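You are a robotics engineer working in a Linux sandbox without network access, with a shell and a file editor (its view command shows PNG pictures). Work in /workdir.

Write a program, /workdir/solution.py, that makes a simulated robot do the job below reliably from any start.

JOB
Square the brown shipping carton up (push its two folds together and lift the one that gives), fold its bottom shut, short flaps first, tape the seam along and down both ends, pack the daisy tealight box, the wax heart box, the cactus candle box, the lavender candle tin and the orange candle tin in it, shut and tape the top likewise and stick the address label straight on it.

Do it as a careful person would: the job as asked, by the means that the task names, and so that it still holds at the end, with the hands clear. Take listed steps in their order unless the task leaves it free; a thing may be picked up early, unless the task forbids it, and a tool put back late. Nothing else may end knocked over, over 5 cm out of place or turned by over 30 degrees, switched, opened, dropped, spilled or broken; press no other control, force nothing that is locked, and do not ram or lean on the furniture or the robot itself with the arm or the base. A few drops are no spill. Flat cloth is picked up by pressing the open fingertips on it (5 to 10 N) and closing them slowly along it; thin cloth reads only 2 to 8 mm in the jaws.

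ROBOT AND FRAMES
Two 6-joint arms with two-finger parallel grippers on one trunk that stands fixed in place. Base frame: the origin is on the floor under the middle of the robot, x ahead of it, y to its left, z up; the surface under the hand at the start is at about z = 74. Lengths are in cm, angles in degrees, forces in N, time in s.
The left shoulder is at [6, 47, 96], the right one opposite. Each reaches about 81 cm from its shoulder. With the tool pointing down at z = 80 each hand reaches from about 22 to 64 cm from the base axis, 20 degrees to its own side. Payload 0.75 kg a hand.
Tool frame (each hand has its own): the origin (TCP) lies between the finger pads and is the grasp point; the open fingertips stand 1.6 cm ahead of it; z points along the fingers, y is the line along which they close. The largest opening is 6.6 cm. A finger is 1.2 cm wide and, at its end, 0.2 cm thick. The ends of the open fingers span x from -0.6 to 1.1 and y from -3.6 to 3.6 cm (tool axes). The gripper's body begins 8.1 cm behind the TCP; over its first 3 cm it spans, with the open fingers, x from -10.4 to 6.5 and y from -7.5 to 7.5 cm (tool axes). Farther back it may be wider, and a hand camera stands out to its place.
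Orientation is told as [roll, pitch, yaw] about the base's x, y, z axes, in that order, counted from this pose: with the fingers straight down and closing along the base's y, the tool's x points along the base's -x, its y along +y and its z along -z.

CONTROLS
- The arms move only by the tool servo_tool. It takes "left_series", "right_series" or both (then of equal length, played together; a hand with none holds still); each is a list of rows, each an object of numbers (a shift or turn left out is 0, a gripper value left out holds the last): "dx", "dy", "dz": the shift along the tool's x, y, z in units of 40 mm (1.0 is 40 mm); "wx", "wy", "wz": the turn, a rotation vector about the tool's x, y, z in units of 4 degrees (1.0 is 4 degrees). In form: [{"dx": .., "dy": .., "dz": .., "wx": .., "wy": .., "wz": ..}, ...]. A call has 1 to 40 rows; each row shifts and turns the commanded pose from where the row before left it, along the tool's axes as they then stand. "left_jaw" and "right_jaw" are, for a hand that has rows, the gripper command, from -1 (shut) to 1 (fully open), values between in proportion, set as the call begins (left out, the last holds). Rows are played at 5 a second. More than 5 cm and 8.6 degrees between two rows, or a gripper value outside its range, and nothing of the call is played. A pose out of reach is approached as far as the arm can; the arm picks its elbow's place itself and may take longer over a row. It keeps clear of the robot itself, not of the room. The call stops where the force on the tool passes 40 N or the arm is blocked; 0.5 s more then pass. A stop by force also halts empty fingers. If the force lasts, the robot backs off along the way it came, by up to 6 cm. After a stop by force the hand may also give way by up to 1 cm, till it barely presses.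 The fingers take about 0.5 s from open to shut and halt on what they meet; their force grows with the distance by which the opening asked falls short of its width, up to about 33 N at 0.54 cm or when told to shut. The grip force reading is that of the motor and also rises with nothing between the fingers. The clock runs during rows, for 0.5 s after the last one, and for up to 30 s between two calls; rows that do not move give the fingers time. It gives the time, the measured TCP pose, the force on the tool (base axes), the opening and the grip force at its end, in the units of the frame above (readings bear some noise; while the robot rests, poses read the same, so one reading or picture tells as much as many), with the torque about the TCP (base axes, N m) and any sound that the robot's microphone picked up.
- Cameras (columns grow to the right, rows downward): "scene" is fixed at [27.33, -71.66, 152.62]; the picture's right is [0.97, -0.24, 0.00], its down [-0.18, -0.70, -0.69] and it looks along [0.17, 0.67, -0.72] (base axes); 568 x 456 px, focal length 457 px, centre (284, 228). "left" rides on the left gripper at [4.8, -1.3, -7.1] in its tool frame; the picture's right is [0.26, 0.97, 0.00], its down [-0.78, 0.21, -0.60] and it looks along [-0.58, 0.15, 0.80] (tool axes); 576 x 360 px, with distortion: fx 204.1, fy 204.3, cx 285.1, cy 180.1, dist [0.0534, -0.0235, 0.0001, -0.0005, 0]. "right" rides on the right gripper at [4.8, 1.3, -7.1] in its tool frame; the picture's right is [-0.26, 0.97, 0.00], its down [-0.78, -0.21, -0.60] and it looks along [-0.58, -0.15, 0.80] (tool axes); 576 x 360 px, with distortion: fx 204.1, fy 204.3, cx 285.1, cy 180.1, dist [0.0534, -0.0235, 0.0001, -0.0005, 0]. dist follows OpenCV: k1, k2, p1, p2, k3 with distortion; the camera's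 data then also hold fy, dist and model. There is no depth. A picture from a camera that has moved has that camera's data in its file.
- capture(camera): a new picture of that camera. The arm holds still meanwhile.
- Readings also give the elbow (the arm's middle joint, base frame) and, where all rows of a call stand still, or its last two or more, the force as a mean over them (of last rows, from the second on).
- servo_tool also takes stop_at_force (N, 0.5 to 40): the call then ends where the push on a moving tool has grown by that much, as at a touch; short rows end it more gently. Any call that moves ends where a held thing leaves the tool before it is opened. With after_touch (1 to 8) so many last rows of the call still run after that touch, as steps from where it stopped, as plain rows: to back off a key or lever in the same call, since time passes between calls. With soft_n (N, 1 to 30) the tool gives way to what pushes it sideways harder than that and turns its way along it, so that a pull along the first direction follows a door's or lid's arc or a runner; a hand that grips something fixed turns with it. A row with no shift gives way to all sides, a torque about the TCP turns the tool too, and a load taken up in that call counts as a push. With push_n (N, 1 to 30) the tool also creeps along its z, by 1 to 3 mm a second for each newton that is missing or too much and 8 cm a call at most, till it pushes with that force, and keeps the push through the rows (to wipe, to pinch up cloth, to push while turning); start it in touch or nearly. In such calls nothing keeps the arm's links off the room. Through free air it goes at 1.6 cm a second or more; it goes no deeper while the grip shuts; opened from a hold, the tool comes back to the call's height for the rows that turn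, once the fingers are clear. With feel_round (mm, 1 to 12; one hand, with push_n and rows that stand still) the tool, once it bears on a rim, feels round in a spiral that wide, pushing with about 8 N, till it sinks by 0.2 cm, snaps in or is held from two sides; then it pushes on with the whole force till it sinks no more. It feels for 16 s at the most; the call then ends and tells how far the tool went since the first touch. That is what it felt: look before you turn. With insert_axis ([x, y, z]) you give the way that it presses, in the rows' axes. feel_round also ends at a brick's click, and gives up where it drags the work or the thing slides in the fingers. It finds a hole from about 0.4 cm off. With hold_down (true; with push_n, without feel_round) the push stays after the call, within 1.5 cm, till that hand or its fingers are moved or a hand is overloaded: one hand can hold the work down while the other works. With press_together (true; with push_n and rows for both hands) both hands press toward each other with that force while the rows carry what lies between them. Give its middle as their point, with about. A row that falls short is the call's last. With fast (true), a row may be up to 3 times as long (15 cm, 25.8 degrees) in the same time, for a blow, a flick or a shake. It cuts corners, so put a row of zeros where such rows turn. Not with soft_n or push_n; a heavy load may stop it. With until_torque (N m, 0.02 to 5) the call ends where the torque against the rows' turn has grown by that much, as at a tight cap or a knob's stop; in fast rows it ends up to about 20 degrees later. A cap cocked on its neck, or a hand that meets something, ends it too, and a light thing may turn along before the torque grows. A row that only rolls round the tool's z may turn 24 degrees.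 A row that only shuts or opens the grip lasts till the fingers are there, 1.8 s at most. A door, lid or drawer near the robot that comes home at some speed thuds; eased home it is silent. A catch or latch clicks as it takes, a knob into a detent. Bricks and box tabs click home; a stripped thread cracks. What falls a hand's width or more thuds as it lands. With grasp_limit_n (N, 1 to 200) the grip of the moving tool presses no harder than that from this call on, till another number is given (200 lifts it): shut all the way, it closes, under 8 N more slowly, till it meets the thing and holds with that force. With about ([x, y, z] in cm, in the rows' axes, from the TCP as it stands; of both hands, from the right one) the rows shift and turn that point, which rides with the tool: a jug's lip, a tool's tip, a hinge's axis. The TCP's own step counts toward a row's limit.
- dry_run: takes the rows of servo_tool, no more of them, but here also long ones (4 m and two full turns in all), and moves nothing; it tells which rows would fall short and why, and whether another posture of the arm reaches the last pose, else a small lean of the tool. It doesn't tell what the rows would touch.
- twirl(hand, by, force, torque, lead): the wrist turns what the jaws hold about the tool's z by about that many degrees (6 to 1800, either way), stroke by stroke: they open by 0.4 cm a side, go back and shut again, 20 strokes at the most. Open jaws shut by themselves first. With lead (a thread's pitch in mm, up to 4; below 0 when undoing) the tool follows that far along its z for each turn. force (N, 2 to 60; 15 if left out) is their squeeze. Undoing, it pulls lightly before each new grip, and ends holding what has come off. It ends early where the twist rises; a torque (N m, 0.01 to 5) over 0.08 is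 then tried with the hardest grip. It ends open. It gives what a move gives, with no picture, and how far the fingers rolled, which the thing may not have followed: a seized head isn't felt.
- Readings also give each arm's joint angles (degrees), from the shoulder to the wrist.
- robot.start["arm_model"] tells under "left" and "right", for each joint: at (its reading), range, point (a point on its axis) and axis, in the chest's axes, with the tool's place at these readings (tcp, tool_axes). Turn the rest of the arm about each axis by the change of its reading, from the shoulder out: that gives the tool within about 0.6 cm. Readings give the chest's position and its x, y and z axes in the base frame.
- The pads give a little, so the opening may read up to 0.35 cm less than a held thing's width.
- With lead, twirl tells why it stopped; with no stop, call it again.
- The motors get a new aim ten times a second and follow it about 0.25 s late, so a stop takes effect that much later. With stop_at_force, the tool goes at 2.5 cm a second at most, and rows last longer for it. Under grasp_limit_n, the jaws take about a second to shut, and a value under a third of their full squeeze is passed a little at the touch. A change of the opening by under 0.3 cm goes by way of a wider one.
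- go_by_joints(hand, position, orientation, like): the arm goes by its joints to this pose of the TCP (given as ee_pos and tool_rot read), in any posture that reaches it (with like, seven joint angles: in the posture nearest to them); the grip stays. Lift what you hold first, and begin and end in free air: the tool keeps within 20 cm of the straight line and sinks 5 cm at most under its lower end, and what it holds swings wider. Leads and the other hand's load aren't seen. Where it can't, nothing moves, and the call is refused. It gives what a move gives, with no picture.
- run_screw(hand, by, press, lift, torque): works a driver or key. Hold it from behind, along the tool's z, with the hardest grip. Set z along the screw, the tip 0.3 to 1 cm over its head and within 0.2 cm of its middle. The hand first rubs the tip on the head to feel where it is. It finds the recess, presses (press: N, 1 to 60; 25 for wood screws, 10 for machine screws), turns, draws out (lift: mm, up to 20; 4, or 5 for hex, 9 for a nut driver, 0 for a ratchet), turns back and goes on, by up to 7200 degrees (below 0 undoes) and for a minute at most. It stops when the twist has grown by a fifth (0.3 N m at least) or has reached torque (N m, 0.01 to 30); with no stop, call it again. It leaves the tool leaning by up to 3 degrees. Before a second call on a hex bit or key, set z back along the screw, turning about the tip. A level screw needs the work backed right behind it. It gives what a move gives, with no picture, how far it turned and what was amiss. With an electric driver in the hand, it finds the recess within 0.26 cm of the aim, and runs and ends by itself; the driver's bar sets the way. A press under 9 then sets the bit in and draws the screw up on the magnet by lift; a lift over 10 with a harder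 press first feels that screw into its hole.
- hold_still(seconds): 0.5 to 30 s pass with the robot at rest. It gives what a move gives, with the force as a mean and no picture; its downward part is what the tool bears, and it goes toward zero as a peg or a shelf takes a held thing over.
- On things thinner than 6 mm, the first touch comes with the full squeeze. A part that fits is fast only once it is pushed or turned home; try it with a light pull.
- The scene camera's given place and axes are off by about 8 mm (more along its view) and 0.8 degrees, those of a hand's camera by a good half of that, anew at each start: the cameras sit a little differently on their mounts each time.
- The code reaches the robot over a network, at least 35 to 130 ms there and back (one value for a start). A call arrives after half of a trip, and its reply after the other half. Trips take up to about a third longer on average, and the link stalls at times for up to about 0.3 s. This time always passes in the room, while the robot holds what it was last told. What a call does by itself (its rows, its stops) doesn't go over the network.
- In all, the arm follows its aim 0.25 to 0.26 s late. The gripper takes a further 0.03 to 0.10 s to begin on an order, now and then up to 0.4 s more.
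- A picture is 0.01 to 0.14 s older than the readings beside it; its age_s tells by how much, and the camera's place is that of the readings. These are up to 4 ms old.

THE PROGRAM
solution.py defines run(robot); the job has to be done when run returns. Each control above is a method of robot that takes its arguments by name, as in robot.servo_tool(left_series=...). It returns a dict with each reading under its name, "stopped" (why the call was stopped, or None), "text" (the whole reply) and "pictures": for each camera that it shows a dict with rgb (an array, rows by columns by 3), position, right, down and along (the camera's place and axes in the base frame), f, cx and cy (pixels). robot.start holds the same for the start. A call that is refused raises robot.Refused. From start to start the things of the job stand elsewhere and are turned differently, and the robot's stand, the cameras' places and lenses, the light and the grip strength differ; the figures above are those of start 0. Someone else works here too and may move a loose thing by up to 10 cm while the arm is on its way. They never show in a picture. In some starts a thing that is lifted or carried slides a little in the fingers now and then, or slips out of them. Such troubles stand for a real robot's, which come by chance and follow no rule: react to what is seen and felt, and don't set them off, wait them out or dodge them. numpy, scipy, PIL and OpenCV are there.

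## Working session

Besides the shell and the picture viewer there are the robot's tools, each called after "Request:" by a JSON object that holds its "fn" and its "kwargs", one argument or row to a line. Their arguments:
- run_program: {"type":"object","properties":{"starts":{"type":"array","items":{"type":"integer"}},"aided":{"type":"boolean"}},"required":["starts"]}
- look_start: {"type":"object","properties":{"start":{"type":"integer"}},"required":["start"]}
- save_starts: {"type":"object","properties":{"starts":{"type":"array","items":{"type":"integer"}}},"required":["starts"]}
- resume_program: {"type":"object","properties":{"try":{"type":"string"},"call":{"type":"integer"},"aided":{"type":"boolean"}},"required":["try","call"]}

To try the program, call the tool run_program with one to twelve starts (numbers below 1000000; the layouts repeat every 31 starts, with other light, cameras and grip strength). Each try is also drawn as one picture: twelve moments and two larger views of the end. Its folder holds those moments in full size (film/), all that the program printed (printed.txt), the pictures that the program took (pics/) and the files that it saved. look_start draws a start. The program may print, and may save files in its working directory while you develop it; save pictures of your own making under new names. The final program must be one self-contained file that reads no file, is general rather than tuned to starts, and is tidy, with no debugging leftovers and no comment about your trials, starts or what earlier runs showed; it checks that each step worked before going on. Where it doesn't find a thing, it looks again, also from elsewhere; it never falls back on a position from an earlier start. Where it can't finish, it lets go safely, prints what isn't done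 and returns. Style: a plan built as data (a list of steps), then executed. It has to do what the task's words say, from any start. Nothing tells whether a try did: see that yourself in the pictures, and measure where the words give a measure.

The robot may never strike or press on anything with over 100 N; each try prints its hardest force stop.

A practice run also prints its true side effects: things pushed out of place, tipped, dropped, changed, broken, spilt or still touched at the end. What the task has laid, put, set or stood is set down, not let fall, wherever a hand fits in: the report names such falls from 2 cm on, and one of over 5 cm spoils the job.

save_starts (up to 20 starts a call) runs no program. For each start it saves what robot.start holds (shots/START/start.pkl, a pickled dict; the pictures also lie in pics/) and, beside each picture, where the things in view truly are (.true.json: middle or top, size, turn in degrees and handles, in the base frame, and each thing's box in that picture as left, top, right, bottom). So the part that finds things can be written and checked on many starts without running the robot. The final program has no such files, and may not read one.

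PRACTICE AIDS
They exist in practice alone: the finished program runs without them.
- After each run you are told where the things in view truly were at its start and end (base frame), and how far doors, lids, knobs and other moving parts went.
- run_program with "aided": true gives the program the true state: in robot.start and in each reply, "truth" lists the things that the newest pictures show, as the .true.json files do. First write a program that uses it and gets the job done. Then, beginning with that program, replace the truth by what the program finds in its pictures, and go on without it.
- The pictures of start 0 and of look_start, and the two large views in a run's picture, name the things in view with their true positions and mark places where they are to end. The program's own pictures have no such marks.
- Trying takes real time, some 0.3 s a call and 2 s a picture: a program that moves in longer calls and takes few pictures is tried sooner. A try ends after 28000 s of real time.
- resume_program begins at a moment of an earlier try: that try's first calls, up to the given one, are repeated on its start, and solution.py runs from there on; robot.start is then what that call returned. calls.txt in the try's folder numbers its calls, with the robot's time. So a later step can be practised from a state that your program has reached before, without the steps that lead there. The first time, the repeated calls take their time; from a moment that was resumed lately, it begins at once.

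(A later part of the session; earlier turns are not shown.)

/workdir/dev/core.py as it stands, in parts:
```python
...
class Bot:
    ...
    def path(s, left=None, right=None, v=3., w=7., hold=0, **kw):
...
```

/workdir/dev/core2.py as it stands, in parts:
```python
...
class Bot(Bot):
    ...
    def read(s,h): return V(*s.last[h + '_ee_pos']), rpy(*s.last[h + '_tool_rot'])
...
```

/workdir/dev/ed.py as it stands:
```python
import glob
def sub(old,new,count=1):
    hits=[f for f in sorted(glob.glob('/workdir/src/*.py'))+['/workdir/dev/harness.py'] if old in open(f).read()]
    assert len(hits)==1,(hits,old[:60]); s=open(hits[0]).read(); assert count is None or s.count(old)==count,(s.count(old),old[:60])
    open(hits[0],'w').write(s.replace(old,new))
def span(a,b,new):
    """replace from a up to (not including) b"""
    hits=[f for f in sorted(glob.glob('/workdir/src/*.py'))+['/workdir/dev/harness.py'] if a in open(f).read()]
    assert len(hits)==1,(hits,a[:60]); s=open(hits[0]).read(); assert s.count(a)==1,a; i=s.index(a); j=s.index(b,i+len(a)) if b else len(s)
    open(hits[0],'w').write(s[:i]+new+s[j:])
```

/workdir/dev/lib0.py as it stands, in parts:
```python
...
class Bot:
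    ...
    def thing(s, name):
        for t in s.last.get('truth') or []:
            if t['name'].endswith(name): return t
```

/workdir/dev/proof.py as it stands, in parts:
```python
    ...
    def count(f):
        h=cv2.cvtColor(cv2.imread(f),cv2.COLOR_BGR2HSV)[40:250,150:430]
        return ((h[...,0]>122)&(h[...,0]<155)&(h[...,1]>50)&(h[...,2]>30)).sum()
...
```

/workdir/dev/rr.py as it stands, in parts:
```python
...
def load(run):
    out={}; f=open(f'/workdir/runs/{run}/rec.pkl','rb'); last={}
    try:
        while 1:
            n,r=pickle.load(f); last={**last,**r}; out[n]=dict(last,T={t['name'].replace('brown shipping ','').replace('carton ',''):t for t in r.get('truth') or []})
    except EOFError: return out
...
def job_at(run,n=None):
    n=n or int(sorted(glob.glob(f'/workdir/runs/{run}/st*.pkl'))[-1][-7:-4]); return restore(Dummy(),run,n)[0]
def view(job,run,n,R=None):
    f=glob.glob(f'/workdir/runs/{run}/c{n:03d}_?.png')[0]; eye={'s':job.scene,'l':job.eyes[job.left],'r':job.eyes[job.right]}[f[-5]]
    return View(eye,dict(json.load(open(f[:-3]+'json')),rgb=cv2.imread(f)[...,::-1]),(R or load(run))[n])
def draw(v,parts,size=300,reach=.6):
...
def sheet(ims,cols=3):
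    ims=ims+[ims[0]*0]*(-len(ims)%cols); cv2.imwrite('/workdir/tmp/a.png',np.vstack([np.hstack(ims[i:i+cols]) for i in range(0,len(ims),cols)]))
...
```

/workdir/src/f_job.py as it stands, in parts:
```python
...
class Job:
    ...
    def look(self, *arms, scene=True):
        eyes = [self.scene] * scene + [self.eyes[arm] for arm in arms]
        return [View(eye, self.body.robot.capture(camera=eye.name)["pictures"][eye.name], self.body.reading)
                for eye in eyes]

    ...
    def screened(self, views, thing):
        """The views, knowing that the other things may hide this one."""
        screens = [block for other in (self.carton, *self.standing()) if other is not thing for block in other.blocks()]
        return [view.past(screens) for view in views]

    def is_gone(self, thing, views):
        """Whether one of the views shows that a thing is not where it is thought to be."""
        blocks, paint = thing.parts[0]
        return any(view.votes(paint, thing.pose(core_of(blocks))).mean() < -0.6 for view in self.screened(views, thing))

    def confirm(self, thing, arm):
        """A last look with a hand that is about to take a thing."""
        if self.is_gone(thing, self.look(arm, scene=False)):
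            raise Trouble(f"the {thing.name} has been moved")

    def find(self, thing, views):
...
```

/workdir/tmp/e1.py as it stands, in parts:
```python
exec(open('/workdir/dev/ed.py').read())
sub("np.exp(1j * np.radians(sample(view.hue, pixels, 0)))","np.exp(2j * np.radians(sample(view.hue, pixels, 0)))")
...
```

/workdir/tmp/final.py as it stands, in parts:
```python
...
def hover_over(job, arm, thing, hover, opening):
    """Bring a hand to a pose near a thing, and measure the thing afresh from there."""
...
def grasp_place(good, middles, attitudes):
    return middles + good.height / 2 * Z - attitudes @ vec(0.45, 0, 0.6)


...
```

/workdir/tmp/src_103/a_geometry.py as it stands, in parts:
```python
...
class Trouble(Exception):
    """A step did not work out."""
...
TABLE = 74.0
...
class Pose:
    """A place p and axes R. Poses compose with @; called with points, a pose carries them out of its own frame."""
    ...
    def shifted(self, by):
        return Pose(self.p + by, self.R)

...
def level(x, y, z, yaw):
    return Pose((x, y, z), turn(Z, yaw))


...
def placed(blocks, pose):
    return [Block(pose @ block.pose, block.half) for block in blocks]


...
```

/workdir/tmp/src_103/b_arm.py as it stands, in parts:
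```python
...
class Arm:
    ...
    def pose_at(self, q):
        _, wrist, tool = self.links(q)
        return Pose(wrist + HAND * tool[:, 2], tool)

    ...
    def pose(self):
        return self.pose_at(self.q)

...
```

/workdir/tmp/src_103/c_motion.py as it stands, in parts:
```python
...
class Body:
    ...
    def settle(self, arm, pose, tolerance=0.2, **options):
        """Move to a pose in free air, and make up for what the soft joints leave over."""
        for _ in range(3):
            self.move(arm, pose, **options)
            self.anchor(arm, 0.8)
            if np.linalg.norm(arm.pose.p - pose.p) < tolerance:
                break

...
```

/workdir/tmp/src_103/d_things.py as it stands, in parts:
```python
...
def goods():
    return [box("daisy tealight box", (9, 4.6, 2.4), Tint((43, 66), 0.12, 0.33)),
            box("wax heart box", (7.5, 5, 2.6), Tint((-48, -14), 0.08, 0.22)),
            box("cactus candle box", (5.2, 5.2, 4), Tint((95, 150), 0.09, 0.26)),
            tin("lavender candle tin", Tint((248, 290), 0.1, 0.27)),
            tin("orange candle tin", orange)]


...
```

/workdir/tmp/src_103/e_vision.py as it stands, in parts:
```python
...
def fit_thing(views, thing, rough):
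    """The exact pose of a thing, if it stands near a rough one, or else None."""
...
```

```bash
cd /workdir && sed -n 1,112p src/i_goods.py; cat > tmp/t3.py <<'E'
exec(open('/workdir/dev/rr.py').read())
run='110_start1056'; R=load(run); job=job_at(run,393); th=job.goods[3]; ims=[]
for f in sorted(glob.glob(f'/workdir/runs/{run}/c44[0-8]_?.png')):
    n=int(f[-9:-6]); v=view(job,run,n,R); T=R[n]['T'].get('lavender candle tin')
    print(f[-10:],T and T.get('middle'))
    p=fit_thing(job.screened([v],th),th,level(45.2,11.7,TABLE+th.height,0))
    if p: ims.append(draw(v,[(placed(b,p),c) for b,c in th.parts],220))
sheet(ims,3)
E
python3 tmp/t3.py
```

```text
# ---------------------------------------------------------------------------------------------------------------------
# Packing and labelling
# ---------------------------------------------------------------------------------------------------------------------

ANY_LEAN = (0, 10, -10, 20, -20, 30, 40)


@dataclass
class Berth:
    """A good's place in the carton, and how the hand gets there between the walls."""
    landing: tuple  # x and y at which it comes down past the goods that are in already
    resting: tuple  # x and y at which it is set down
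    home: tuple     # x and y to which it is then pushed
    heading: float  # toward which the fingers lean, from the carton's x
    leans: tuple    # of the fingers: the first for setting it down, any of them for picking it up


def hover_over(job, arm, thing, hover, opening):
    """Bring a hand to a pose near a thing, and measure the thing afresh from there."""
    job.body.travel(arm, hover, job.obstacles(), opening)
    views, expected = job.look(arm, scene=False), marks_on(thing.blocks())
    if not job.is_gone(thing, views):
        thing.pose = find_thing(job.screened(views, thing), thing, around(thing.pose.p, 3.6)) or thing.pose
        if cdist(marks_on(thing.blocks()), expected).min(1).max() < 1.6:
            return
    raise Trouble(f"the {thing.name} has been moved")


def release(job, arm, *way_out, opening=WIDE, speed=8):
    job.body.set_jaws(arm, opening, 0.6)
    del job.held[arm]
    arm.load = arm.load[:0]
    job.body.move(arm, *way_out, speed=speed)
    job.body.anchor(arm)


def leaning(headings, lean):
    """Attitudes with level jaws and the fingers leaning toward the headings."""
    return turn(Z, headings) @ turn(Y, -lean) @ POINTING_DOWN


def grasp_place(good, middles, attitudes):
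    return middles + good.height / 2 * Z - attitudes @ vec(0.45, 0, 0.6)


def grasp_headings(good, yaw):
    return yaw + np.arange(0, 360, max(good.yaws.stop, 15))


def grasp_ease(job, arm, good, middles, attitudes):
    """How easily a hand comes down on a good, for stacks of places of the good and attitudes of the hand."""
    places, obstacles = grasp_place(good, middles, attitudes), job.obstacles(good, TABLE_TOP)
    ease, q = job.body.ease(arm, places, attitudes, obstacles, WIDE)
    for height in (4.5, 9):
        fit = ease > TIGHT
        higher = job.body.ease(arm, places[fit] + height * Z, attitudes[fit], obstacles, WIDE)[0]
        ease[fit] = np.minimum(ease[fit], higher)
    return np.minimum(ease, AMPLE) - np.abs(q[:, 5]) / 600


def best_grasp(job, arm, good, leans):
    """The ease, lean and attitude of the best grasp on a good where it stands."""
    options = [(lean, axes) for lean in leans for axes in leaning(grasp_headings(good, good.pose.yaw), lean)]
    leans, attitudes = map(np.array, zip(*options))
    ease = grasp_ease(job, arm, good, good.pose.p, attitudes)
    best = (ease - np.abs(leans) / 80).argmax()
    return ease[best], leans[best], attitudes[best]


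def way_up(job, good):
    """The shifts by which a good is lifted: straight up, or first out from under the label's free end."""
    outline, shifts = marks_on(good.blocks()), around(0.6 * Z, 4.5, 1.5)
    if gap_to(job.feeder.blocks(), outline, 0) > 0.5:
        return [7 * Z]
    room = gap_to(job.obstacles(good, TABLE_TOP), outline + shifts[:, None], 0)
    aside = shifts[(np.minimum(room, 1) - np.linalg.norm(shifts, axis=1) / 20).argmax()]
    return [aside, aside + 7 * Z]


def pick_up(job, arm, good, leans):
    """Take a good off the table; returns the lean at which it is held."""
    body = job.body
    ease, lean, axes = best_grasp(job, arm, good, leans)
    log('   grasp', arm.name, good.name[:6], good.pose.p[:2].round(), round(ease, 1), lean)
    if ease < TIGHT:
        raise Trouble(f"there is no room to take the {good.name}")
    hover_over(job, arm, good, Pose(grasp_place(good, good.pose.p, axes) + 9 * Z, axes), WIDE)
    axes = min(leaning(grasp_headings(good, good.pose.yaw), lean), key=lambda option: angle_between(option, arm.pose.R))
    pose = Pose(grasp_place(good, good.pose.p, axes), axes)
    body.settle(arm, pose.shifted((good.height / 2 + 2) * Z), speed=8)
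    job.confirm(good, arm)
    body.move(arm, pose, speed=2.5)
    dbg(job, ('good', good, arm, 'down', lean), False)
    if body.lag(arm)[2] > 0.8:
        raise Trouble(f"a finger has come down on the {good.name}")
    body.set_jaws(arm, 0, 0.6)
    if body.width(arm) < 3.5:
        body.set_jaws(arm, WIDE)
        raise Trouble(f"the hand has missed the {good.name}")
    job.held[arm], job.homes[good], arm.opening = good, [pose.shifted(7 * Z), pose], body.width(arm)
    corners = pose.local(marks_on(good.blocks())[::5])
    arm.load = np.c_[corners, np.full(len(corners), 0.3)]
    body.move(arm, *map(pose.shifted, way_up(job, good)), speed=8)
    body.anchor(arm)
    return lean


def shift_good(job, arm, good, merit):
    """Move a good to the best of the free spots on the table; merit rates stacks of middles and yaws like an ease."""
    body = job.body
    job.rest(body.other(arm))
    lean = best_grasp(job, arm, good, ANY_LEAN)[1]
c441_l.png None
   find lavend [45.2 11.7] 0 [0.07 0.05 0.  ] 0.93 1.0
c444_l.png None
   find lavend [45.8 11.9] 0 [0.08 0.15 0.  ] 0.72 0.86
c448_l.png None
   find lavend [45.2 11.6] 0 [0.06 0.07 0.  ] 0.91 0.95
```

View /workdir/tmp/a.png

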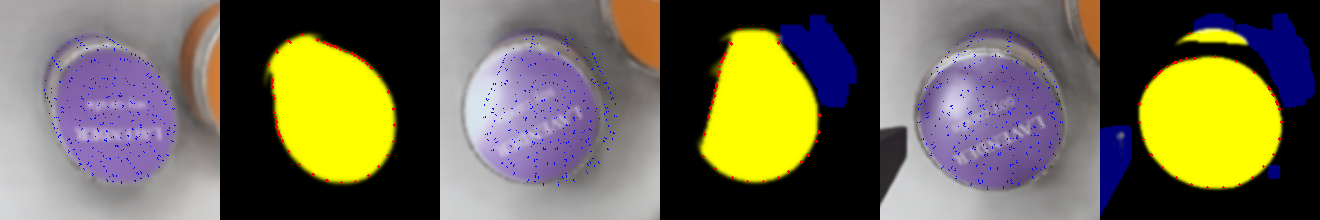

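```bash
cd /workdir && grep -n "'good'" -A9 dev/harness.py | cut -c1-260 | head -14; cat > tmp/t4.py <<'E'
exec(open('/workdir/dev/rr.py').read())
import re
log=lambda *a:None
out=[]
for d in sorted(glob.glob('/workdir/runs/'+sys.argv[1]+'*')):
    run=os.path.basename(d); R=load(run); txt=open(d+'/log.txt').read()
    marks=sorted(int(f[-7:-4]) for f in glob.glob(d+'/st*.pkl'))
    for m in re.finditer(r'find (\w+ ?\w*)\s+\[\s*([-\d.]+)\s+([-\d.]+)\s*\] (-?\d+) .*\n#(\d+) down .*? ([lr]) -?\d+ +in tool \[\s*([-\d.]+)\s+([-\d.]+)',txt):
        name,x,y,yaw,n,a,tx,ty=m.groups(); n=int(n); job=job_at(run,max(k for k in marks if k<n)); th=[g for g in job.goods if g.name.startswith(name.strip())][0]
        fs=[int(f[-9:-6]) for f in sorted(glob.glob(f'{d}/c*_{a}.png')) if int(f[-9:-6])<n][-2:]
        th.pose=level(float(x),float(y),TABLE+th.height,float(yaw)); vs=job.screened([view(job,run,k,R) for k in fs],th)
        arm=job.left if a=='l' else job.right; Yt=arm.pose_at(vs[1].joints+arm.zero_error).R[:,1]
        ps=[fit_thing(v,th,th.pose) for v in (vs[1:],vs)]
        out.append((run,n,name[:5],float(ty),*[round(float((p.p-th.pose.p)@Yt),2) if p else np.nan for p in ps],*[round(float(np.linalg.norm(p.p-th.pose.p)),2) if p else np.nan for p in ps]))
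pickle.dump(out,open(f'/workdir/tmp/picks{sys.argv[1]}.pkl','wb'))
E
(python3 tmp/t4.py 110 & python3 tmp/t4.py 104; wait); python3 - <<'E'
import pickle,numpy as np
o=sum((pickle.load(open(f'/workdir/tmp/picks{k}.pkl','rb')) for k in (110,104)),[]); A=np.array([r[3:] for r in o])
print(len(A),np.isnan(A).sum(0),np.nanstd(A,0).round(2),np.nanstd(A[:,:1]-A[:,1:3],0).round(2))
for r in o:
    if max(abs(r[3])-.15,*np.nan_to_num(r[6:]))>.36: print(*r)
E
```

```text
75:    elif tag[0]=='good':
76-        _,good,arm,what,lean=tag; t=T.get(good.name)
77-        if t and t['n']==b.robot.n:
78-            c=vec(*t['centre']); log(o+what,good.name[:6],arm.name[0],lean,'in tool',b.tool(arm).local(c).round(1),'in carton',job.carton.pose.local(c).round(1),'yaw',round(wrap(t['yaw']-job.carton.pose.yaw,180)),'tilt',t['tilt'],'w',b.width(arm),'lag',b.la
79-        else: log(o+what,good.name[:6],arm.name[0],lean,'unseen','w',b.width(arm),'lag',b.lag(arm).round(1))
80-def tthings(job):
81-    T=job.body.robot.T; o=''
82-    for th,k in [(job.gun,'red tape gun'),(job.feeder,'address label')]+[(g,g.name) for g in job.goods]:
83-        if th.pose and k in T:
84-            t=T[k]; d=vec(*(t['handles'][0] if th is job.gun else t['centre']))-th.pose.p; dy=wrap(t['yaw']-th.pose.yaw,90)*(len(th.yaws)>1)
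245 [0 2 2 2 2] [0.43 0.08 0.08 0.09 0.09] [0.39 0.4 ]
110_start1003 55 cactu -0.6 -0.05 -0.04 0.06 0.04
110_start1003 327 wax h -0.7 -0.06 -0.05 0.06 0.05
110_start1003 420 laven -0.7 -0.03 -0.03 0.07 0.04
110_start1003 478 orang 0.6 -0.01 0.01 0.05 0.02
110_start1009 419 cactu 0.6 -0.02 -0.04 0.04 0.04
110_start1010 342 wax h 0.7 -0.05 -0.04 0.08 0.07
110_start1026 277 daisy -0.8 0.01 0.0 0.07 0.07
110_start1026 372 cactu -1.1 0.04 0.04 0.07 0.06
110_start1026 386 cactu -0.6 -0.01 -0.01 0.02 0.01
110_start1026 418 laven -1.0 0.03 0.02 0.03 0.02
110_start1026 462 orang -0.9 -0.03 -0.03 0.07 0.05
110_start1038 106 laven -0.6 -0.02 -0.02 0.05 0.03
110_start1056 425 laven -0.7 -0.73 -0.74 0.74 0.74
110_start1056 449 laven -0.8 -0.68 -0.68 0.69 0.69
110_start1056 473 laven -0.8 -0.6 -0.6 0.64 0.65
110_start1061 473 orang -0.6 0.01 -0.03 0.12 0.08
110_start1062 64 cactu -1.2 -0.05 -0.04 0.05 0.04
110_start1062 305 daisy -1.0 -0.01 0.0 0.08 0.07
110_start1062 318 daisy 0.1 -0.0 -0.01 0.42 0.05
110_start1062 416 cactu -0.6 0.02 0.02 0.03 0.03
110_start1062 446 laven -1.1 -0.04 -0.01 0.09 0.07
110_start1062 490 orang -0.8 0.02 0.02 0.09 0.04
110_start1083 293 daisy 0.6 -0.03 -0.03 0.06 0.06
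110_start1083 366 wax h 0.6 0.06 0.05 0.07 0.05
110_start1083 417 cactu 0.7 0.01 -0.0 0.09 0.07
110_start1083 461 laven 0.6 -0.01 0.0 0.01 0.02
110_start1083 504 orang 0.7 0.06 0.06 0.09 0.07
104_start197 51 cactu -0.7 -0.07 -0.04 0.08 0.06
104_start197 323 wax h -0.7 -0.11 -0.08 0.12 0.09
104_start197 463 orang -0.7 0.02 0.01 0.02 0.02
104_start198 302 daisy -0.6 0.04 0.02 0.1 0.02
104_start201 322 wax h -2.2 nan nan nan nan
104_start201 411 cactu -0.2 -0.07 -0.07 0.79 0.81
104_start202 277 daisy 0.8 0.03 0.02 0.04 0.02
104_start202 326 wax h 0.7 0.03 0.03 0.03 0.03
104_start203 424 cactu -0.8 0.06 0.05 0.08 0.06
104_start206 52 laven -0.8 -0.02 -0.02 0.05 0.03
104_start206 65 cactu -0.8 -0.02 -0.03 0.02 0.03
104_start206 334 daisy -0.8 -0.04 -0.03 0.04 0.04
104_start206 348 daisy 0.8 0.06 0.05 0.07 0.05
104_start206 515 laven -0.8 -0.06 -0.03 0.07 0.05
104_start206 528 laven 0.7 0.1 0.05 0.16 0.09
104_start206 559 orang -0.7 0.07 0.05 0.07 0.05
104_start206 591 orang 0.9 -0.06 -0.03 0.11 0.07
104_start207 440 cactu -0.6 -0.03 -0.02 0.15 0.1
104_start208 484 orang 0.7 0.1 0.08 0.16 0.11
```

```bash
cd /workdir && python3 - <<'E'
exec(open('/workdir/dev/ed.py').read())
sub('''        if self.is_gone(thing, self.look(arm, scene=False)):
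            raise Trouble(f"the {thing.name} has been moved")
''','''        views = self.look(arm, scene=False)
        if self.is_gone(thing, views):
            raise Trouble(f"the {thing.name} has been moved")
        return views
''')
sub('''expected).min(1).max() < 1.6:
            return
''','''expected).min(1).max() < 1.6:
            return views
''')
sub("    hover_over(job, arm, good, Pose(grasp_place","    views = hover_over(job, arm, good, Pose(grasp_place")
sub('''    pose = Pose(grasp_place(good, good.pose.p, axes), axes)
    body.settle(arm, pose.shifted((good.height / 2 + 2) * Z), speed=8)
    job.confirm(good, arm)
''','''    pose, over = Pose(grasp_place(good, good.pose.p, axes), axes), (good.height / 2 + 2) * Z
    body.settle(arm, pose.shifted(over), speed=8)
    seen = fit_thing(job.screened(views + job.confirm(good, arm), good), good, good.pose)
    if seen and np.linalg.norm(seen.p - good.pose.p) > 0.3:  # glare can mislead a single view
        good.pose, pose = seen, Pose(grasp_place(good, seen.p, axes), axes)
        log('   re-aimed')
        body.settle(arm, pose.shifted(over))
''')
E
dev/sp 110_start1010 560 590 | grep -v "find\|carton" | cut -c1-190 | tail -24;  dev/sp 110_start1010 660 675 | grep -v "find\|carton" | cut -c1-190 | tail -6; dev/sp 110_start1010 730 744 | grep -v "find\|carton" | cut -c1-190 | tail -6;  dev/sp 110_start1047 155 165 | grep -v "find\|carton" | cut -c1-190 | tail -8
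```

```text
#566 tape ready est [-14.8 -0.4 0.2] -58 true [-13.9 0 -0] -59 rips 0 d=[0.3 -0.1 -0] dyaw=-0
#567 tape [-12.4 0.4 -90 -58 4 0 0] est [-13.7 -0.8 1.3] -58 true [-13.1 0.3 0.4] -56 rips 1 
#568 tape [-12.4 2.2 -90 -63 5 2 0] est [-13.4 -0.6 3.3] -64 true [-13.1 0.5 1] -58 rips 0 
#569 tape [-12.4 3.7 -90 -63 5 2 0] est [-13.4 -0.6 5.4] -64 true [-13.1 0.3 3] -58 rips 1 
#570 tape [-11 6.4 0 -32 0 2.5 0] est [-10.2 -1.4 8.4] -33 true [-9.7 -1 7.4] -32 rips 0 
#571 tape [-11.3 5.2 0 -22 8 2 0] est [-10.9 -1.6 6.8] -22 true [-9.4 -0.3 6.6] -26 rips 1 
#572 tape [-8.6 5.2 0 -15 9 0.7 0] est [-9 -1.4 6.8] -14 true [-7.3 -0 6.5] -18 rips 1 
#573 tape [-5.3 5.2 0 -15 9 0.7 0] est [-5.9 -1.3 6.8] -14 true [-4.4 0 6.4] -17 rips 1 
#574 tape [-2 5.2 0 -15 9 0.7 0] est [-2.6 -1.4 6.8] -14 true [-1.1 -0 6.4] -17 rips 1 
 beside 1.7 6.0
#579 tape [1.2 5.2 0 -15 9 0.7 0] est [0.8 -1.5 6.8] -14 true [2.3 0.1 6.4] -18 rips 1 
#580 tape [4.4 5.2 0 -15 9 0.7 0] est [4 -1.3 6.7] -14 true [5.5 0.1 6.4] -18 rips 1 
#581 tape [7.6 5.2 0 -15 9 0.7 0] est [7.1 -1.4 6.7] -14 true [8.7 -0 6.5] -18 rips 1 
#582 tape [10.6 5.2 0 -15 9 0.7 0] est [10.1 -1.2 6.7] -14 true [11.8 0.1 6.4] -18 rips 1 
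#584 tape [12.6 2.6 90 66 0 0 0] est [14.1 -2.2 2.8] 65 true [14 -1.9 1.2] 62 rips 0 
 TEXT 585 ['heard: rip, snap, rip']
#585 tape [12.4 2.6 90 66 5 0 0] est [13.1 -1.9 2.8] 67 true [14 -1.2 -0.2] 58 rips 2 SNAP 
 TEXT 586 ['heard: snap, rip, snap']
#586 tape [12.6 2.6 90 50 4.5 1 0] est [12.4 -1.9 3.2] 52 true [14.1 -1 0.4] 43 rips 1 SNAP 
#589 !!TROUBLE the tape has parted tape_seam/stick/roll d=[0.3 -0.1 -0] dyaw=-0 tilt 90 lW 90 rW 90 B:?,?,?,? T:90,90,90,90
 flaps [1.5 0.7] [-33, -33, -33, -33] [0, 0, 0, 0]
 TEXT 669 ['heard: rip, snap, rip']
#669 tape [12.4 2.6 90 66 5 0 0] est [12.5 -1.9 2.5] 68 true [14 -0.4 -0.5] 58 rips 2 SNAP 
#670 tape [12.6 2.6 90 50 4.5 1 0] est [11.9 -2.1 3] 53 true [14.3 -0.6 0.3] 42 rips 0 
#671 tape [12.6 2.6 90 42 4.5 1 0] est [12 -2 3] 45 true [14.5 -0.5 0.7] 35 rips 0 SNAP 
#674 !!TROUBLE the tape has parted tape_seam/stick/roll d=[0.3 -0.1 -0] dyaw=-0 tilt 90 lW 90 rW 90 B:?,?,?,? T:90,90,90,90
 flaps [1.5 0.7] [-33, -33, -33, -33] [0, 0, 0, 0]
#738 tape [-11.3 5.2 0 -22 8 2 0] est [-11 -1.2 6.4] -22 true [-9.2 1.5 6.5] -27 rips 0 
#739 tape [-11.3 5.2 0 -22 9.5 2 0] est [-11.2 -1.1 6.3] -21 true [-9.3 1.5 6.5] -27 rips 0 
 TEXT 740 ['heard: snap, rip']
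#740 tape [-11.3 5.2 0 -22 10 2 -1.3] est [-11 -2.6 5.8] -23 true [-8.4 0.3 6.5] -30 rips 1 SNAP 
#743 !!TROUBLE the tape has parted tape_seam/stick/dab/roll d=[0.3 -0.1 -0] dyaw=-0 tilt 90 lW 90 B:?,?,?,? T:90,?,90,90
 flaps [1.5 0.7] [-33, -33, -33, -33] [0, 0, 0, 0]
#157 tape [-12.4 2.2 -90 -63 9 2 0.7] est [-13.7 0.3 3.2] -63 true [-13.3 -0.1 0.3] -55 rips 0 d=[0.5 0.2 0] dyaw=-1
#158 tape [-12.4 3.7 -90 -63 9 2 0.7] est [-13.5 0.5 5] -63 true [-13.2 0.8 1.7] -55 rips 0 
#159 tape [-11 6.4 0 -32 0 2.5 0.7] est [-9.9 -0.8 8.6] -34 true [-9.2 -1.5 6.9] -32 rips 1 
#160 tape [-11.3 5.2 0 -22 8 2 0.7] est [-10.5 -0.9 7.3] -23 true [-8.7 -1.4 6.5] -26 rips 0 
 TEXT 161 ['heard: snap, rip']
#161 tape [-11.3 5.2 0 -22 9.5 2 0.7] est [-10.6 -0.8 7.1] -22 true [-8.6 -1.6 6.5] -27 rips 1 SNAP 
#164 !!TROUBLE the tape has parted tape_seam/stick/dab/roll d=[0.5 -0.5 0] dyaw=-1 tilt 90 lW 88 B:89,93,54,54 T:0,?,?,-0
 flaps [1.5 0.9] [-37, -37, -37, -37] [0, 0, 0, 0]
```

```bash
cd /workdir && ls && ls src && grep -n "2.5" src/h_tape.py && grep -n "def roll" -A70 src/h_tape.py
```

```text
dev
pics
runs
shots
solution.py
src
start0
tmp
a_geometry.py
b_arm.py
c_motion.py
d_things.py
e_vision.py
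f_job.py
g_carton.py
h_tape.py
i_goods.py
j_plan.py
8:                     + [(13.2 + 3 * cos(angle), 2.55 + 3 * sin(angle), 0, 3.2) for angle in range(0, 360, 45)]
20:BEFORE_THE_FIRST_END = (-END - 2.5, 2.2, -90, -55)
24:                       (-END - 0.2, 7.4, -90, -48, 0, 2), (-11, TOP + 1.2, 0, -32, 0, 2.5)]
143:        if "snap" in body.heard and points[-1][1] > 2.5:
203:    body.move(left, left.pose.shifted(2.5 * Z))
38:def roller_at(carton, grip, x, z, facing, lean, push=0.0, pull=0.0):
39-    """The waypoint at which the gun's roller bears on the carton."""
40-    outward, onward = carton.R @ turn(Y, facing)[:, 2], carton.R @ turn(Y, facing)[:, 0]
41-    axes = carton.R @ turn(Y, lean) @ turn(X, -GUN_CANT) @ np.c_[-Z, -X, Y]
42-    gun = Pose(carton(x, np.interp(facing, (-90, 0, 90), GUN_DRIFT), z) + ROLLER_RADIUS * outward - axes @ ROLLER, axes)
43-    tool, force = gun @ grip, pull * onward - push * outward
44-    moment = np.cross(gun(ROLLER) - tool.p, force) / 100
45-    return Press(Pose(tool.p, turn(axes[:, 2], moment @ axes[:, 2] / GRIP_STIFFNESS) @ tool.R), force + GUN_WEIGHT * Z,
46-                 moment + np.cross(gun(GUN_MIDDLE) - tool.p, GUN_WEIGHT * Z) / 100)
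47-
48-
49-def way_to_handle(gun, tilt, swing):
50-    """Tool poses from above the lying gun down to its handle. Going up, they tilt so that the gun stays about level."""
51-    return [gun.pose @ Pose((4.5, 0, height - 0.7), turn(Z, swing) @ turn(Y, -tilt - 1.7 * height) @ turn(X, 180))
52-            for height in (10, 4, 0)]
53-
54-
55-def check_hang(job, view):
56-    if view.votes(GUN_RED, job.body.tool(job.right)(GUN_HANG.local(HANDLE_TIP))).mean() < 0.2:
57-        raise Trouble("the tape gun has slid in the fingers")
58-
59-
60-def take_gun(job):
61-    body, right, gun = job.body, job.right, job.gun
62-
63-    def merit(slant):
64-        places, attitudes = map(np.array, zip(*((pose.p, pose.R) for pose in way_to_handle(gun, *slant))))
65-        ease = body.ease(right, places, attitudes, job.obstacles(gun, TABLE_TOP), 5)[0]
66-        return min(ease.min(), 0.8) + min(slant[0] / 50, slant[0] / 15 - 0.4) - abs(slant[1]) / 25
67-
68-    slant = max(lattice(range(-10, 36, 5), range(-15, 16, 5)), key=merit)
69-    log('   gun tilt', slant, round(merit(slant) - slant[0] / 50 + abs(slant[1]) / 25, 1))
70-    hover_over(job, right, gun, way_to_handle(gun, *slant)[0], 5)
71-    above, near, grasp = way = way_to_handle(gun, *slant)
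72-    body.settle(right, near)
73-    job.confirm(gun, right)
74-    body.settle(right, grasp, 0.3)
75-    body.set_jaws(right, 0, 1, grasp_limit_n=FULL_GRIP)
76-    if not 1.7 < body.width(right) < 2.7:
77-        body.set_jaws(right, 5)
78-        raise Trouble("the hand has missed the tape gun's handle")
79-    job.held[right] = gun
80-    if gun not in job.homes:
81-        job.homes[gun], job.gun_home = way, gun.pose
82-    right.load = np.c_[GUN_HANG.local(GUN_BALLS[:, :3]), GUN_BALLS[:, 3]]
83-    body.move(right, near, above)
84-    dbg(job, ('hang',), False)
85-    for limit in (LIGHT_GRIP, FULL_GRIP):  # a light grip lets the gun sink until its handle rests against the hand
86-        body.set_jaws(right, 0, 1, grasp_limit_n=limit)
87-        dbg(job, ('hang',), False)
88-    right.opening = body.width(right)
89-    body.anchor(right)
90-    check_hang(job, *job.look(right, scene=False))
91-
92-
93-def gun_in_hand(job, views):
94-    """The tool's pose on the gun, as the pictures show it."""
95-    tool = job.body.tool(job.right)
96-
97-    def grip(x):
98-        return GUN_HANG @ Pose(x[:3], from_rotvec(x[3:]))
99-
100-    def model(x):
101-        return [(placed(blocks, tool @ grip(x).inverse()), paint) for blocks, paint in job.gun.parts]
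102-
103-    check_hang(job, views[-1])
104-    views = [view.past(job.carton.blocks()) for view in views]
105-    x = refine(views, model, (0.4, 0.1, 0.4, 1, 5, 1), (3, 2, 1.2, 0.6, 0.4))[0]
106-    log('   in hand', x)
107-    if abs(x[4]) > 9:
108-        raise Trouble("the tape gun sits askew in the hand")
--
139:    def roll(self, *points):
140-        """Tells whether tape has come off the roll on the way. It may part only at the very ends of the strip."""
141-        body, right, roller = self.job.body, self.job.right, self.grip.local(ROLLER)
142-        self.guide(*((*place, push + self.harder * (push > 3), pull) for *place, push, pull in points))
143-        if "snap" in body.heard and points[-1][1] > 2.5:
144-            raise Trouble("the tape has parted")
145-        if np.linalg.norm(body.tool(right)(roller) - right.pose(roller)) > 3.2:
146-            raise Trouble("the tape gun has not followed the carton")
147-        self.point = points[-1]
148-        return "rip" in body.heard
149-
150-    def dab(self, x, z, facing, lean, push, pull):
151-        """Lift the roller, which lets it swing back to the seam, and set it down again."""
152-        lifted = (x + 1.4 * sin(facing), z + cos(facing), facing, lean, 0, pull)
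153-        return self.roll(lifted, (x, z, facing, lean, push, pull))
154-
155-    def stick(self, point):
156-        """Roll to a point, and try again near it if the tape does not take. Tells whether it took."""
157-        if self.roll(point):
158-            return True
159-        (x, z, facing, *rest), pressed, aimed = point, self.harder, self.aside
160-        for harder, aside, higher in SECOND_TRIES:
161-            self.harder, self.aside = harder, aimed + aside
162-            if self.dab(x, z + higher * (facing < 0), facing, *rest):
163-                return True
164-        self.harder, self.aside = pressed, aimed
165-        return False
166-
167-    def run(self, points):
168-        if not all(map(self.stick, points)):
169-            raise Trouble("the tape does not take on the seam")
170-
171-    def cut(self):
172-        """Tip the gun back until its blade parts the tape."""
173-        x, z, facing, *_ = self.point
174-        for push, lean in itertools.product((4.5, 7), CUTTING_LEANS):
175-            if self.sounds.endswith("snap"):
176-                return
177-            self.guide((x, z, facing, facing + lean, push + self.harder / 2, 1))
178-
179-    def finish(self):
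180-        """Cut the tape, if the gun has got to the second end, and lift the gun clear; elsewhere that tears the tape."""
181-        body, (x, z, facing, *_) = self.job.body, self.point
182-        if body.width(self.job.right) < 1:
183-            return
184-        if facing > 0:
185-            self.cut()
186-        elif x < 1 - END:
187-            x, facing = -END, -90
188-        out = x + 2 * sin(facing)
189-        way = [(out, z + 0.5 + 2 * cos(facing), facing, np.interp(facing, (-90, 0, 90), (-55, -15, 38))),
190-               (out, 9 + 7 * cos(facing), facing, 20 * sin(facing))]
191-        body.move(self.job.right, *(roller_at(self.job.carton.pose, self.grip, *point) for point in way))
192-        body.anchor(self.job.right)
193-
194-
195-def hold_beside_seam(job):
196-    """Shift the left hand out of the gun's way, to hold the carton down beside the seam."""
197-    body, left, pose = job.body, job.left, job.carton.pose
198-    gun_lane = Block(pose @ Pose((10, 6, 30)), (40, 10, 24))
199-    spot = pose(4, -6.3, TOP)
200-    ease, q = body.ease(left, touching(spot + 1.5 * Z, Z, ATTITUDES), ATTITUDES, job.obstacles() + [gun_lane], SHUT)
201-    axes = ATTITUDES[(np.minimum(ease, 1) - np.abs(q - left.q).max(1) / 150).argmax()]
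202-    log('   beside', ease.max().round(1), angle_between(axes, left.pose.R).round())
203-    body.move(left, left.pose.shifted(2.5 * Z))
204-    body.anchor(left)
205-    body.set_jaws(left, SHUT)
206-    body.settle(left, touch(spot + 1.5 * Z, Z, axes).pose, 0.4)
207-    body.move(left, touch(spot, Z, axes), touch(spot, Z, axes, 13), speed=2)
208-
209-
```

```bash
cd /workdir && sed -n 1,36p src/h_tape.py && sed -n 108,138p src/h_tape.py && sed -n 209,340p src/h_tape.py
```

```text
# ---------------------------------------------------------------------------------------------------------------------
# Taping
# ---------------------------------------------------------------------------------------------------------------------

ROLLER, ROLLER_RADIUS = vec(23.55, -3.35, 0), 1.1
GUN_WEIGHT, GUN_MIDDLE = 2.8, vec(11.5, 1.5, 0)
GUN_BALLS = np.array([(x, 0, 0, 1.7) for x in (-4.5, -2, 0.5, 3, 5.5)]
                     + [(13.2 + 3 * cos(angle), 2.55 + 3 * sin(angle), 0, 3.2) for angle in range(0, 360, 45)]
                     + [(x, y, 1.6 * side, 1.4) for side in SIDES for x, y in (ROLLER[:2], (21.5, -1.8), (19, -1.5))])
GUN_HANG = Pose((4.7, -0.1, -0.95), axes_along(vec(sin(51), 0, -cos(51)), -Y))  # sunk until its handle meets the hand
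HANDLE_TIP = lattice((5, 6), (-0.4, 0.4), (1.7,))  # which the hand's camera then sees above the fingers
GRIP_STIFFNESS = 0.7  # N m per degree
LIGHT_GRIP, FULL_GRIP = 14, 200

GUN_CANT = 3.5  # sideways, so that the push on the roller keeps the handle against the hand
GUN_DRIFT = (-0.6, -1.5, -1.9)  # how far beside the seam the roller is aimed for that: first end, top, second end

# The tape's way. For each point: x and z on the carton, the way that the surface faces there, the gun's lean, and the
# forces that press the roller on and pull it along.
BEFORE_THE_FIRST_END = (-END - 2.5, 2.2, -90, -55)
ON_THE_FIRST_END = (-END, 0.4, -90, -58, 4, 0)
UP_THE_FIRST_END = [(-END, 2.2, -90, -63, 5, 2), (-END, 3.7, -90, -63, 5, 2)]
ROUND_THE_FIRST_END = [(-END, 4.2, -90, -60, 3.5, 2), (-END - 0.4, 5, -90, -56, 0, 2),
                       (-END - 0.2, 7.4, -90, -48, 0, 2), (-11, TOP + 1.2, 0, -32, 0, 2.5)]
ON_THE_SEAM = (-11.3, TOP, 0, -22, 8, 2)
ALONG_THE_SEAM = [(x, TOP, 0, -15, 9, 0.7) for x in (-8.6, -5.3, -2, 1.2, 4.4, 7.6, 10.6)]
ROUND_THE_SECOND_END = [(11.2, TOP, 0, 0, 6, 0.7), (11.6, TOP, 0, 30, 3, 0.7), (END + 0.3, TOP, 45, 44, 0, 1),
                        (END + 0.4, 4, 90, 57, 0, 0), (END + 0.3, 2.6, 90, 66, 0, 0)]
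ON_THE_SECOND_END = (END, 2.6, 90, 66, 5, 0)
DOWN_THE_SECOND_END = (END, 1.6, 90, 65, 6.5, 0.7)
FARTHEST_POINTS = (*UP_THE_FIRST_END, ON_THE_SECOND_END, DOWN_THE_SECOND_END)
CUTTING_LEANS = (-40, -48, -52, -56, -60)

# Where the tape does not take: how much harder to press, how far to the side and, on the first end, how much higher.
SECOND_TRIES = ((1.5, 0, 0.4), (2, -1.3, 0.4), (2, 1.3, 0.4), (3, -0.7, 1.6), (4, 0.7, 1.6))

        raise Trouble("the tape gun sits askew in the hand")
    return grip(x)


def bring_gun_up(job):
    """Bring the gun before the carton's first end; returns the tool's pose on it."""
    body, right = job.body, job.right
    body.travel(right, roller_at(job.carton.pose, GUN_HANG, *BEFORE_THE_FIRST_END).pose, job.obstacles())
    views = job.look(job.left, right)
    job.carton = find_carton(views, job.carton) or job.carton
    grip = gun_in_hand(job, views)
    if min(right.comfort_at(roller_at(job.carton.pose, grip, *point).pose) for point in FARTHEST_POINTS) < 0:
        raise Trouble("the carton has turned too far for the tape gun to reach both its ends")
    return grip


class Strip:
    """A strip of tape that is being laid. Tape that comes off the roll is heard to rip, about every 2.6 cm."""

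    def __init__(self, job, grip):
        self.job, self.grip, self.point = job, grip, BEFORE_THE_FIRST_END
        self.harder = self.aside = 0.0
        self.sounds = ""

    def guide(self, *points):
        seam = self.job.carton.pose @ Pose(self.aside * Y)
        way = [roller_at(seam, self.grip, *point) for point in points]
        self.job.body.move(self.job.right, *way, speed=3, turn_rate=15)
        self.sounds += self.job.body.heard
        dbg(self.job, ('tape', self.grip, (*points[-1], self.aside)), False)


def tape_seam(job):
    """One strip of tape: up the first end, along the seam, down the second end, and cut."""
    take_gun(job)
    strip = Strip(job, bring_gun_up(job))
    try:
        job.body.settle(job.right, roller_at(job.carton.pose, strip.grip, -END - 1.5, *ON_THE_FIRST_END[1:4]).pose, 0.3)
        dbg(job, ('tape', strip.grip, 'ready'))
        if not strip.stick(ON_THE_FIRST_END):
            raise Trouble("the tape does not take on the end wall")
        for point in UP_THE_FIRST_END:
            strip.roll(point)
        strip.roll(*ROUND_THE_FIRST_END)
        strip.harder = 0
        strip.stick(ON_THE_SEAM)
        strip.run(ALONG_THE_SEAM[:3])
        hold_beside_seam(job)
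        strip.run(ALONG_THE_SEAM[3:])
        strip.roll(*ROUND_THE_SECOND_END)
        strip.harder = 0
        strip.stick(ON_THE_SECOND_END)
        if not strip.roll(DOWN_THE_SECOND_END):
            strip.dab(*DOWN_THE_SECOND_END)
        dbg(job, 'far wall')
    finally:
        strip.finish()
        job.body.move(job.left, job.left.pose.shifted(8 * Z))
        job.body.anchor(job.left)


def put_back(job, arm):
    """Set what a hand holds down where it was picked up."""
    way = job.homes[job.held[arm]]
    job.body.travel(arm, way[0], job.obstacles())
    job.body.move(arm, *way[1:], speed=4)
    release(job, arm, *way[-2::-1])


def return_gun(job):
    """Lay the gun down where it lay at first, also if it has been lost on the way."""
    for _ in range(3):
        if job.right in job.held:
            put_back(job, job.right)
        job.find(job.gun, job.look(job.right))
        astray = job.gun_home.inverse() @ job.gun.pose
        log('   astray', (astray(GUN_MIDDLE) - GUN_MIDDLE).round(1), round(astray.yaw))
        if np.linalg.norm(astray(GUN_MIDDLE) - GUN_MIDDLE) < 3.3 and abs(astray.yaw) < 24:
            return
        take_gun(job)
    raise Trouble("the tape gun does not stay in its place")


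TAPE_ENDS = [(lattice((side * END,), (0,), (3.8, 3, 2.2, 1.4)), side * X) for side in SIDES]  # points and normal
TAPE_SEAM = [(lattice(side * np.linspace(1, 11, 6), (0,), (TOP,)), Z) for side in SIDES]


def taped(views, carton, points, normal):
    """For points on the line of the seam, whether some view shows another colour there than on either side."""
    strips = carton(points[:, None] + np.outer((-1.2, 0, 1.2, -5, -4, 4, 5), Y))
    contrast = np.zeros(len(points))
    for view in views:
        if unit(carton.local(view.pose.p) - points.mean(0)) @ normal > 0.2:
            pixels = view.project(strips)
            colours = sample(view.saturation, pixels, 0) * np.exp(2j * np.radians(sample(view.hue, pixels, 0)))
            apart = np.abs(colours[:, :3].mean(1, keepdims=True) - colours[:, 3:]).min(1)
            contrast = np.maximum(contrast, apart * ~sample(view.hidden, pixels, 0, 1).any(1))
    log('   taped', contrast) if contrast.min() < 0.06 < contrast.max() * 2 else None
    return contrast > 0.04


def check_tape(job):
    """See that the tape lies along the seam and down both ends."""
    job.carton, views = replace(job.carton, upper=CLOSED), []
    for aside in (0, 0.6, -0.6):
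        views += job.survey_carton()
        pose = job.carton.pose
        for arm in job.body.arms:
            job.face(arm, pose(-arm.sign * END, 0, 3), 14, side=2 * pose.R @ vec(-arm.sign, aside, 1))
        views += job.look(*job.body.arms, scene=False)
        if all(taped(views, pose, *line).mean() > 0.7 for line in TAPE_ENDS + TAPE_SEAM):
            job.carton = replace(job.carton, upper=CLOSED, taped=True)
            return
    raise Trouble("the tape does not lie all along the seam and down both ends")
```

```bash
cd /workdir && python3 - <<'E'
p='src/h_tape.py'
s=open(p).read()
old='''        if "snap" in body.heard and points[-1][1] > 2.5:
'''
new='''        _, z, _, _, push, _ = points[-1]
        if "snap" in body.heard and (z > 3 or not push):
'''
assert s.count(old)==1
open(p,'w').write(s.replace(old,new))
E
dev/b && diff <(cat tmp/src_103/*.py) <(cat src/*.py)
```

```text
1043a1044
>         self.bad_rests = {arm: np.zeros(len(REST_POSTURES)) for arm in self.body.arms}  # where it has hidden the carton
1073a1075,1076
>             if not self.calibrated:  # for that, the whole of the flat carton has to show
>                 cost += self.shadow(arm, REST_POSTURES, vec(self.edge + 18, -32, TABLE + 4)) / 5 + self.bad_rests[arm]
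1113c1116,1117
<         if self.is_gone(thing, self.look(arm, scene=False)):
---
>         views = self.look(arm, scene=False)
>         if self.is_gone(thing, views):
1114a1119
>         return views
1168d1172
<     views = job.look()
1170,1174c1174,1184
<     rough = search(views, [(flat.blocks(), CARD_BROWN)], spots, range(48, 133, 6))
<     job.carton, matched = calibrate([job.scene], views, flat.at(rough @ flat.pose))
<     if matched < 0.6:
<         raise Trouble("the flat carton is not to be seen")
<     return views
---
>     for enough in (0.6, 0.55, 0.5, 0.45, 0.4):
>         job.rest(job.right, job.left)
>         views = job.look()
>         rough = search(views, [(flat.blocks(), CARD_BROWN)], spots, range(48, 133, 6))
>         job.carton, matched = calibrate([job.scene], views, flat.at(rough @ flat.pose))
>         log('   spot', job.carton.pose.p.round(1), round(matched, 2), job.left.q[0].round(), job.right.q[0].round())
>         if matched > enough:
>             return views
>         arm = max(job.body.arms, key=lambda arm: job.shadow(arm, arm.q[None], job.carton.pose.p)[0])
>         job.bad_rests[arm] += (1 - matched) * (np.abs(REST_POSTURES[:, 0] - arm.q[0]) < 25)
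>     raise Trouble("the flat carton is not to be seen")
1179d1188
<     job.rest(job.right, job.left)
1801c1810,1811
<         if "snap" in body.heard and points[-1][1] > 2.5:
---
>         _, z, _, _, push, _ = points[-1]
>         if "snap" in body.heard and (z > 3 or not push):
1976c1986
<             return
---
>             return views
2038c2048
<     hover_over(job, arm, good, Pose(grasp_place(good, good.pose.p, axes) + 9 * Z, axes), WIDE)
---
>     views = hover_over(job, arm, good, Pose(grasp_place(good, good.pose.p, axes) + 9 * Z, axes), WIDE)
2040,2042c2050,2056
<     pose = Pose(grasp_place(good, good.pose.p, axes), axes)
<     body.settle(arm, pose.shifted((good.height / 2 + 2) * Z), speed=8)
<     job.confirm(good, arm)
---
>     pose, over = Pose(grasp_place(good, good.pose.p, axes), axes), (good.height / 2 + 2) * Z
>     body.settle(arm, pose.shifted(over), speed=8)
>     seen = fit_thing(job.screened(views + job.confirm(good, arm), good), good, good.pose)
>     if seen and np.linalg.norm(seen.p - good.pose.p) > 0.3:  # glare can mislead a single view
>         good.pose, pose = seen, Pose(grasp_place(good, seen.p, axes), axes)
>         log('   re-aimed')
>         body.settle(arm, pose.shifted(over))
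```

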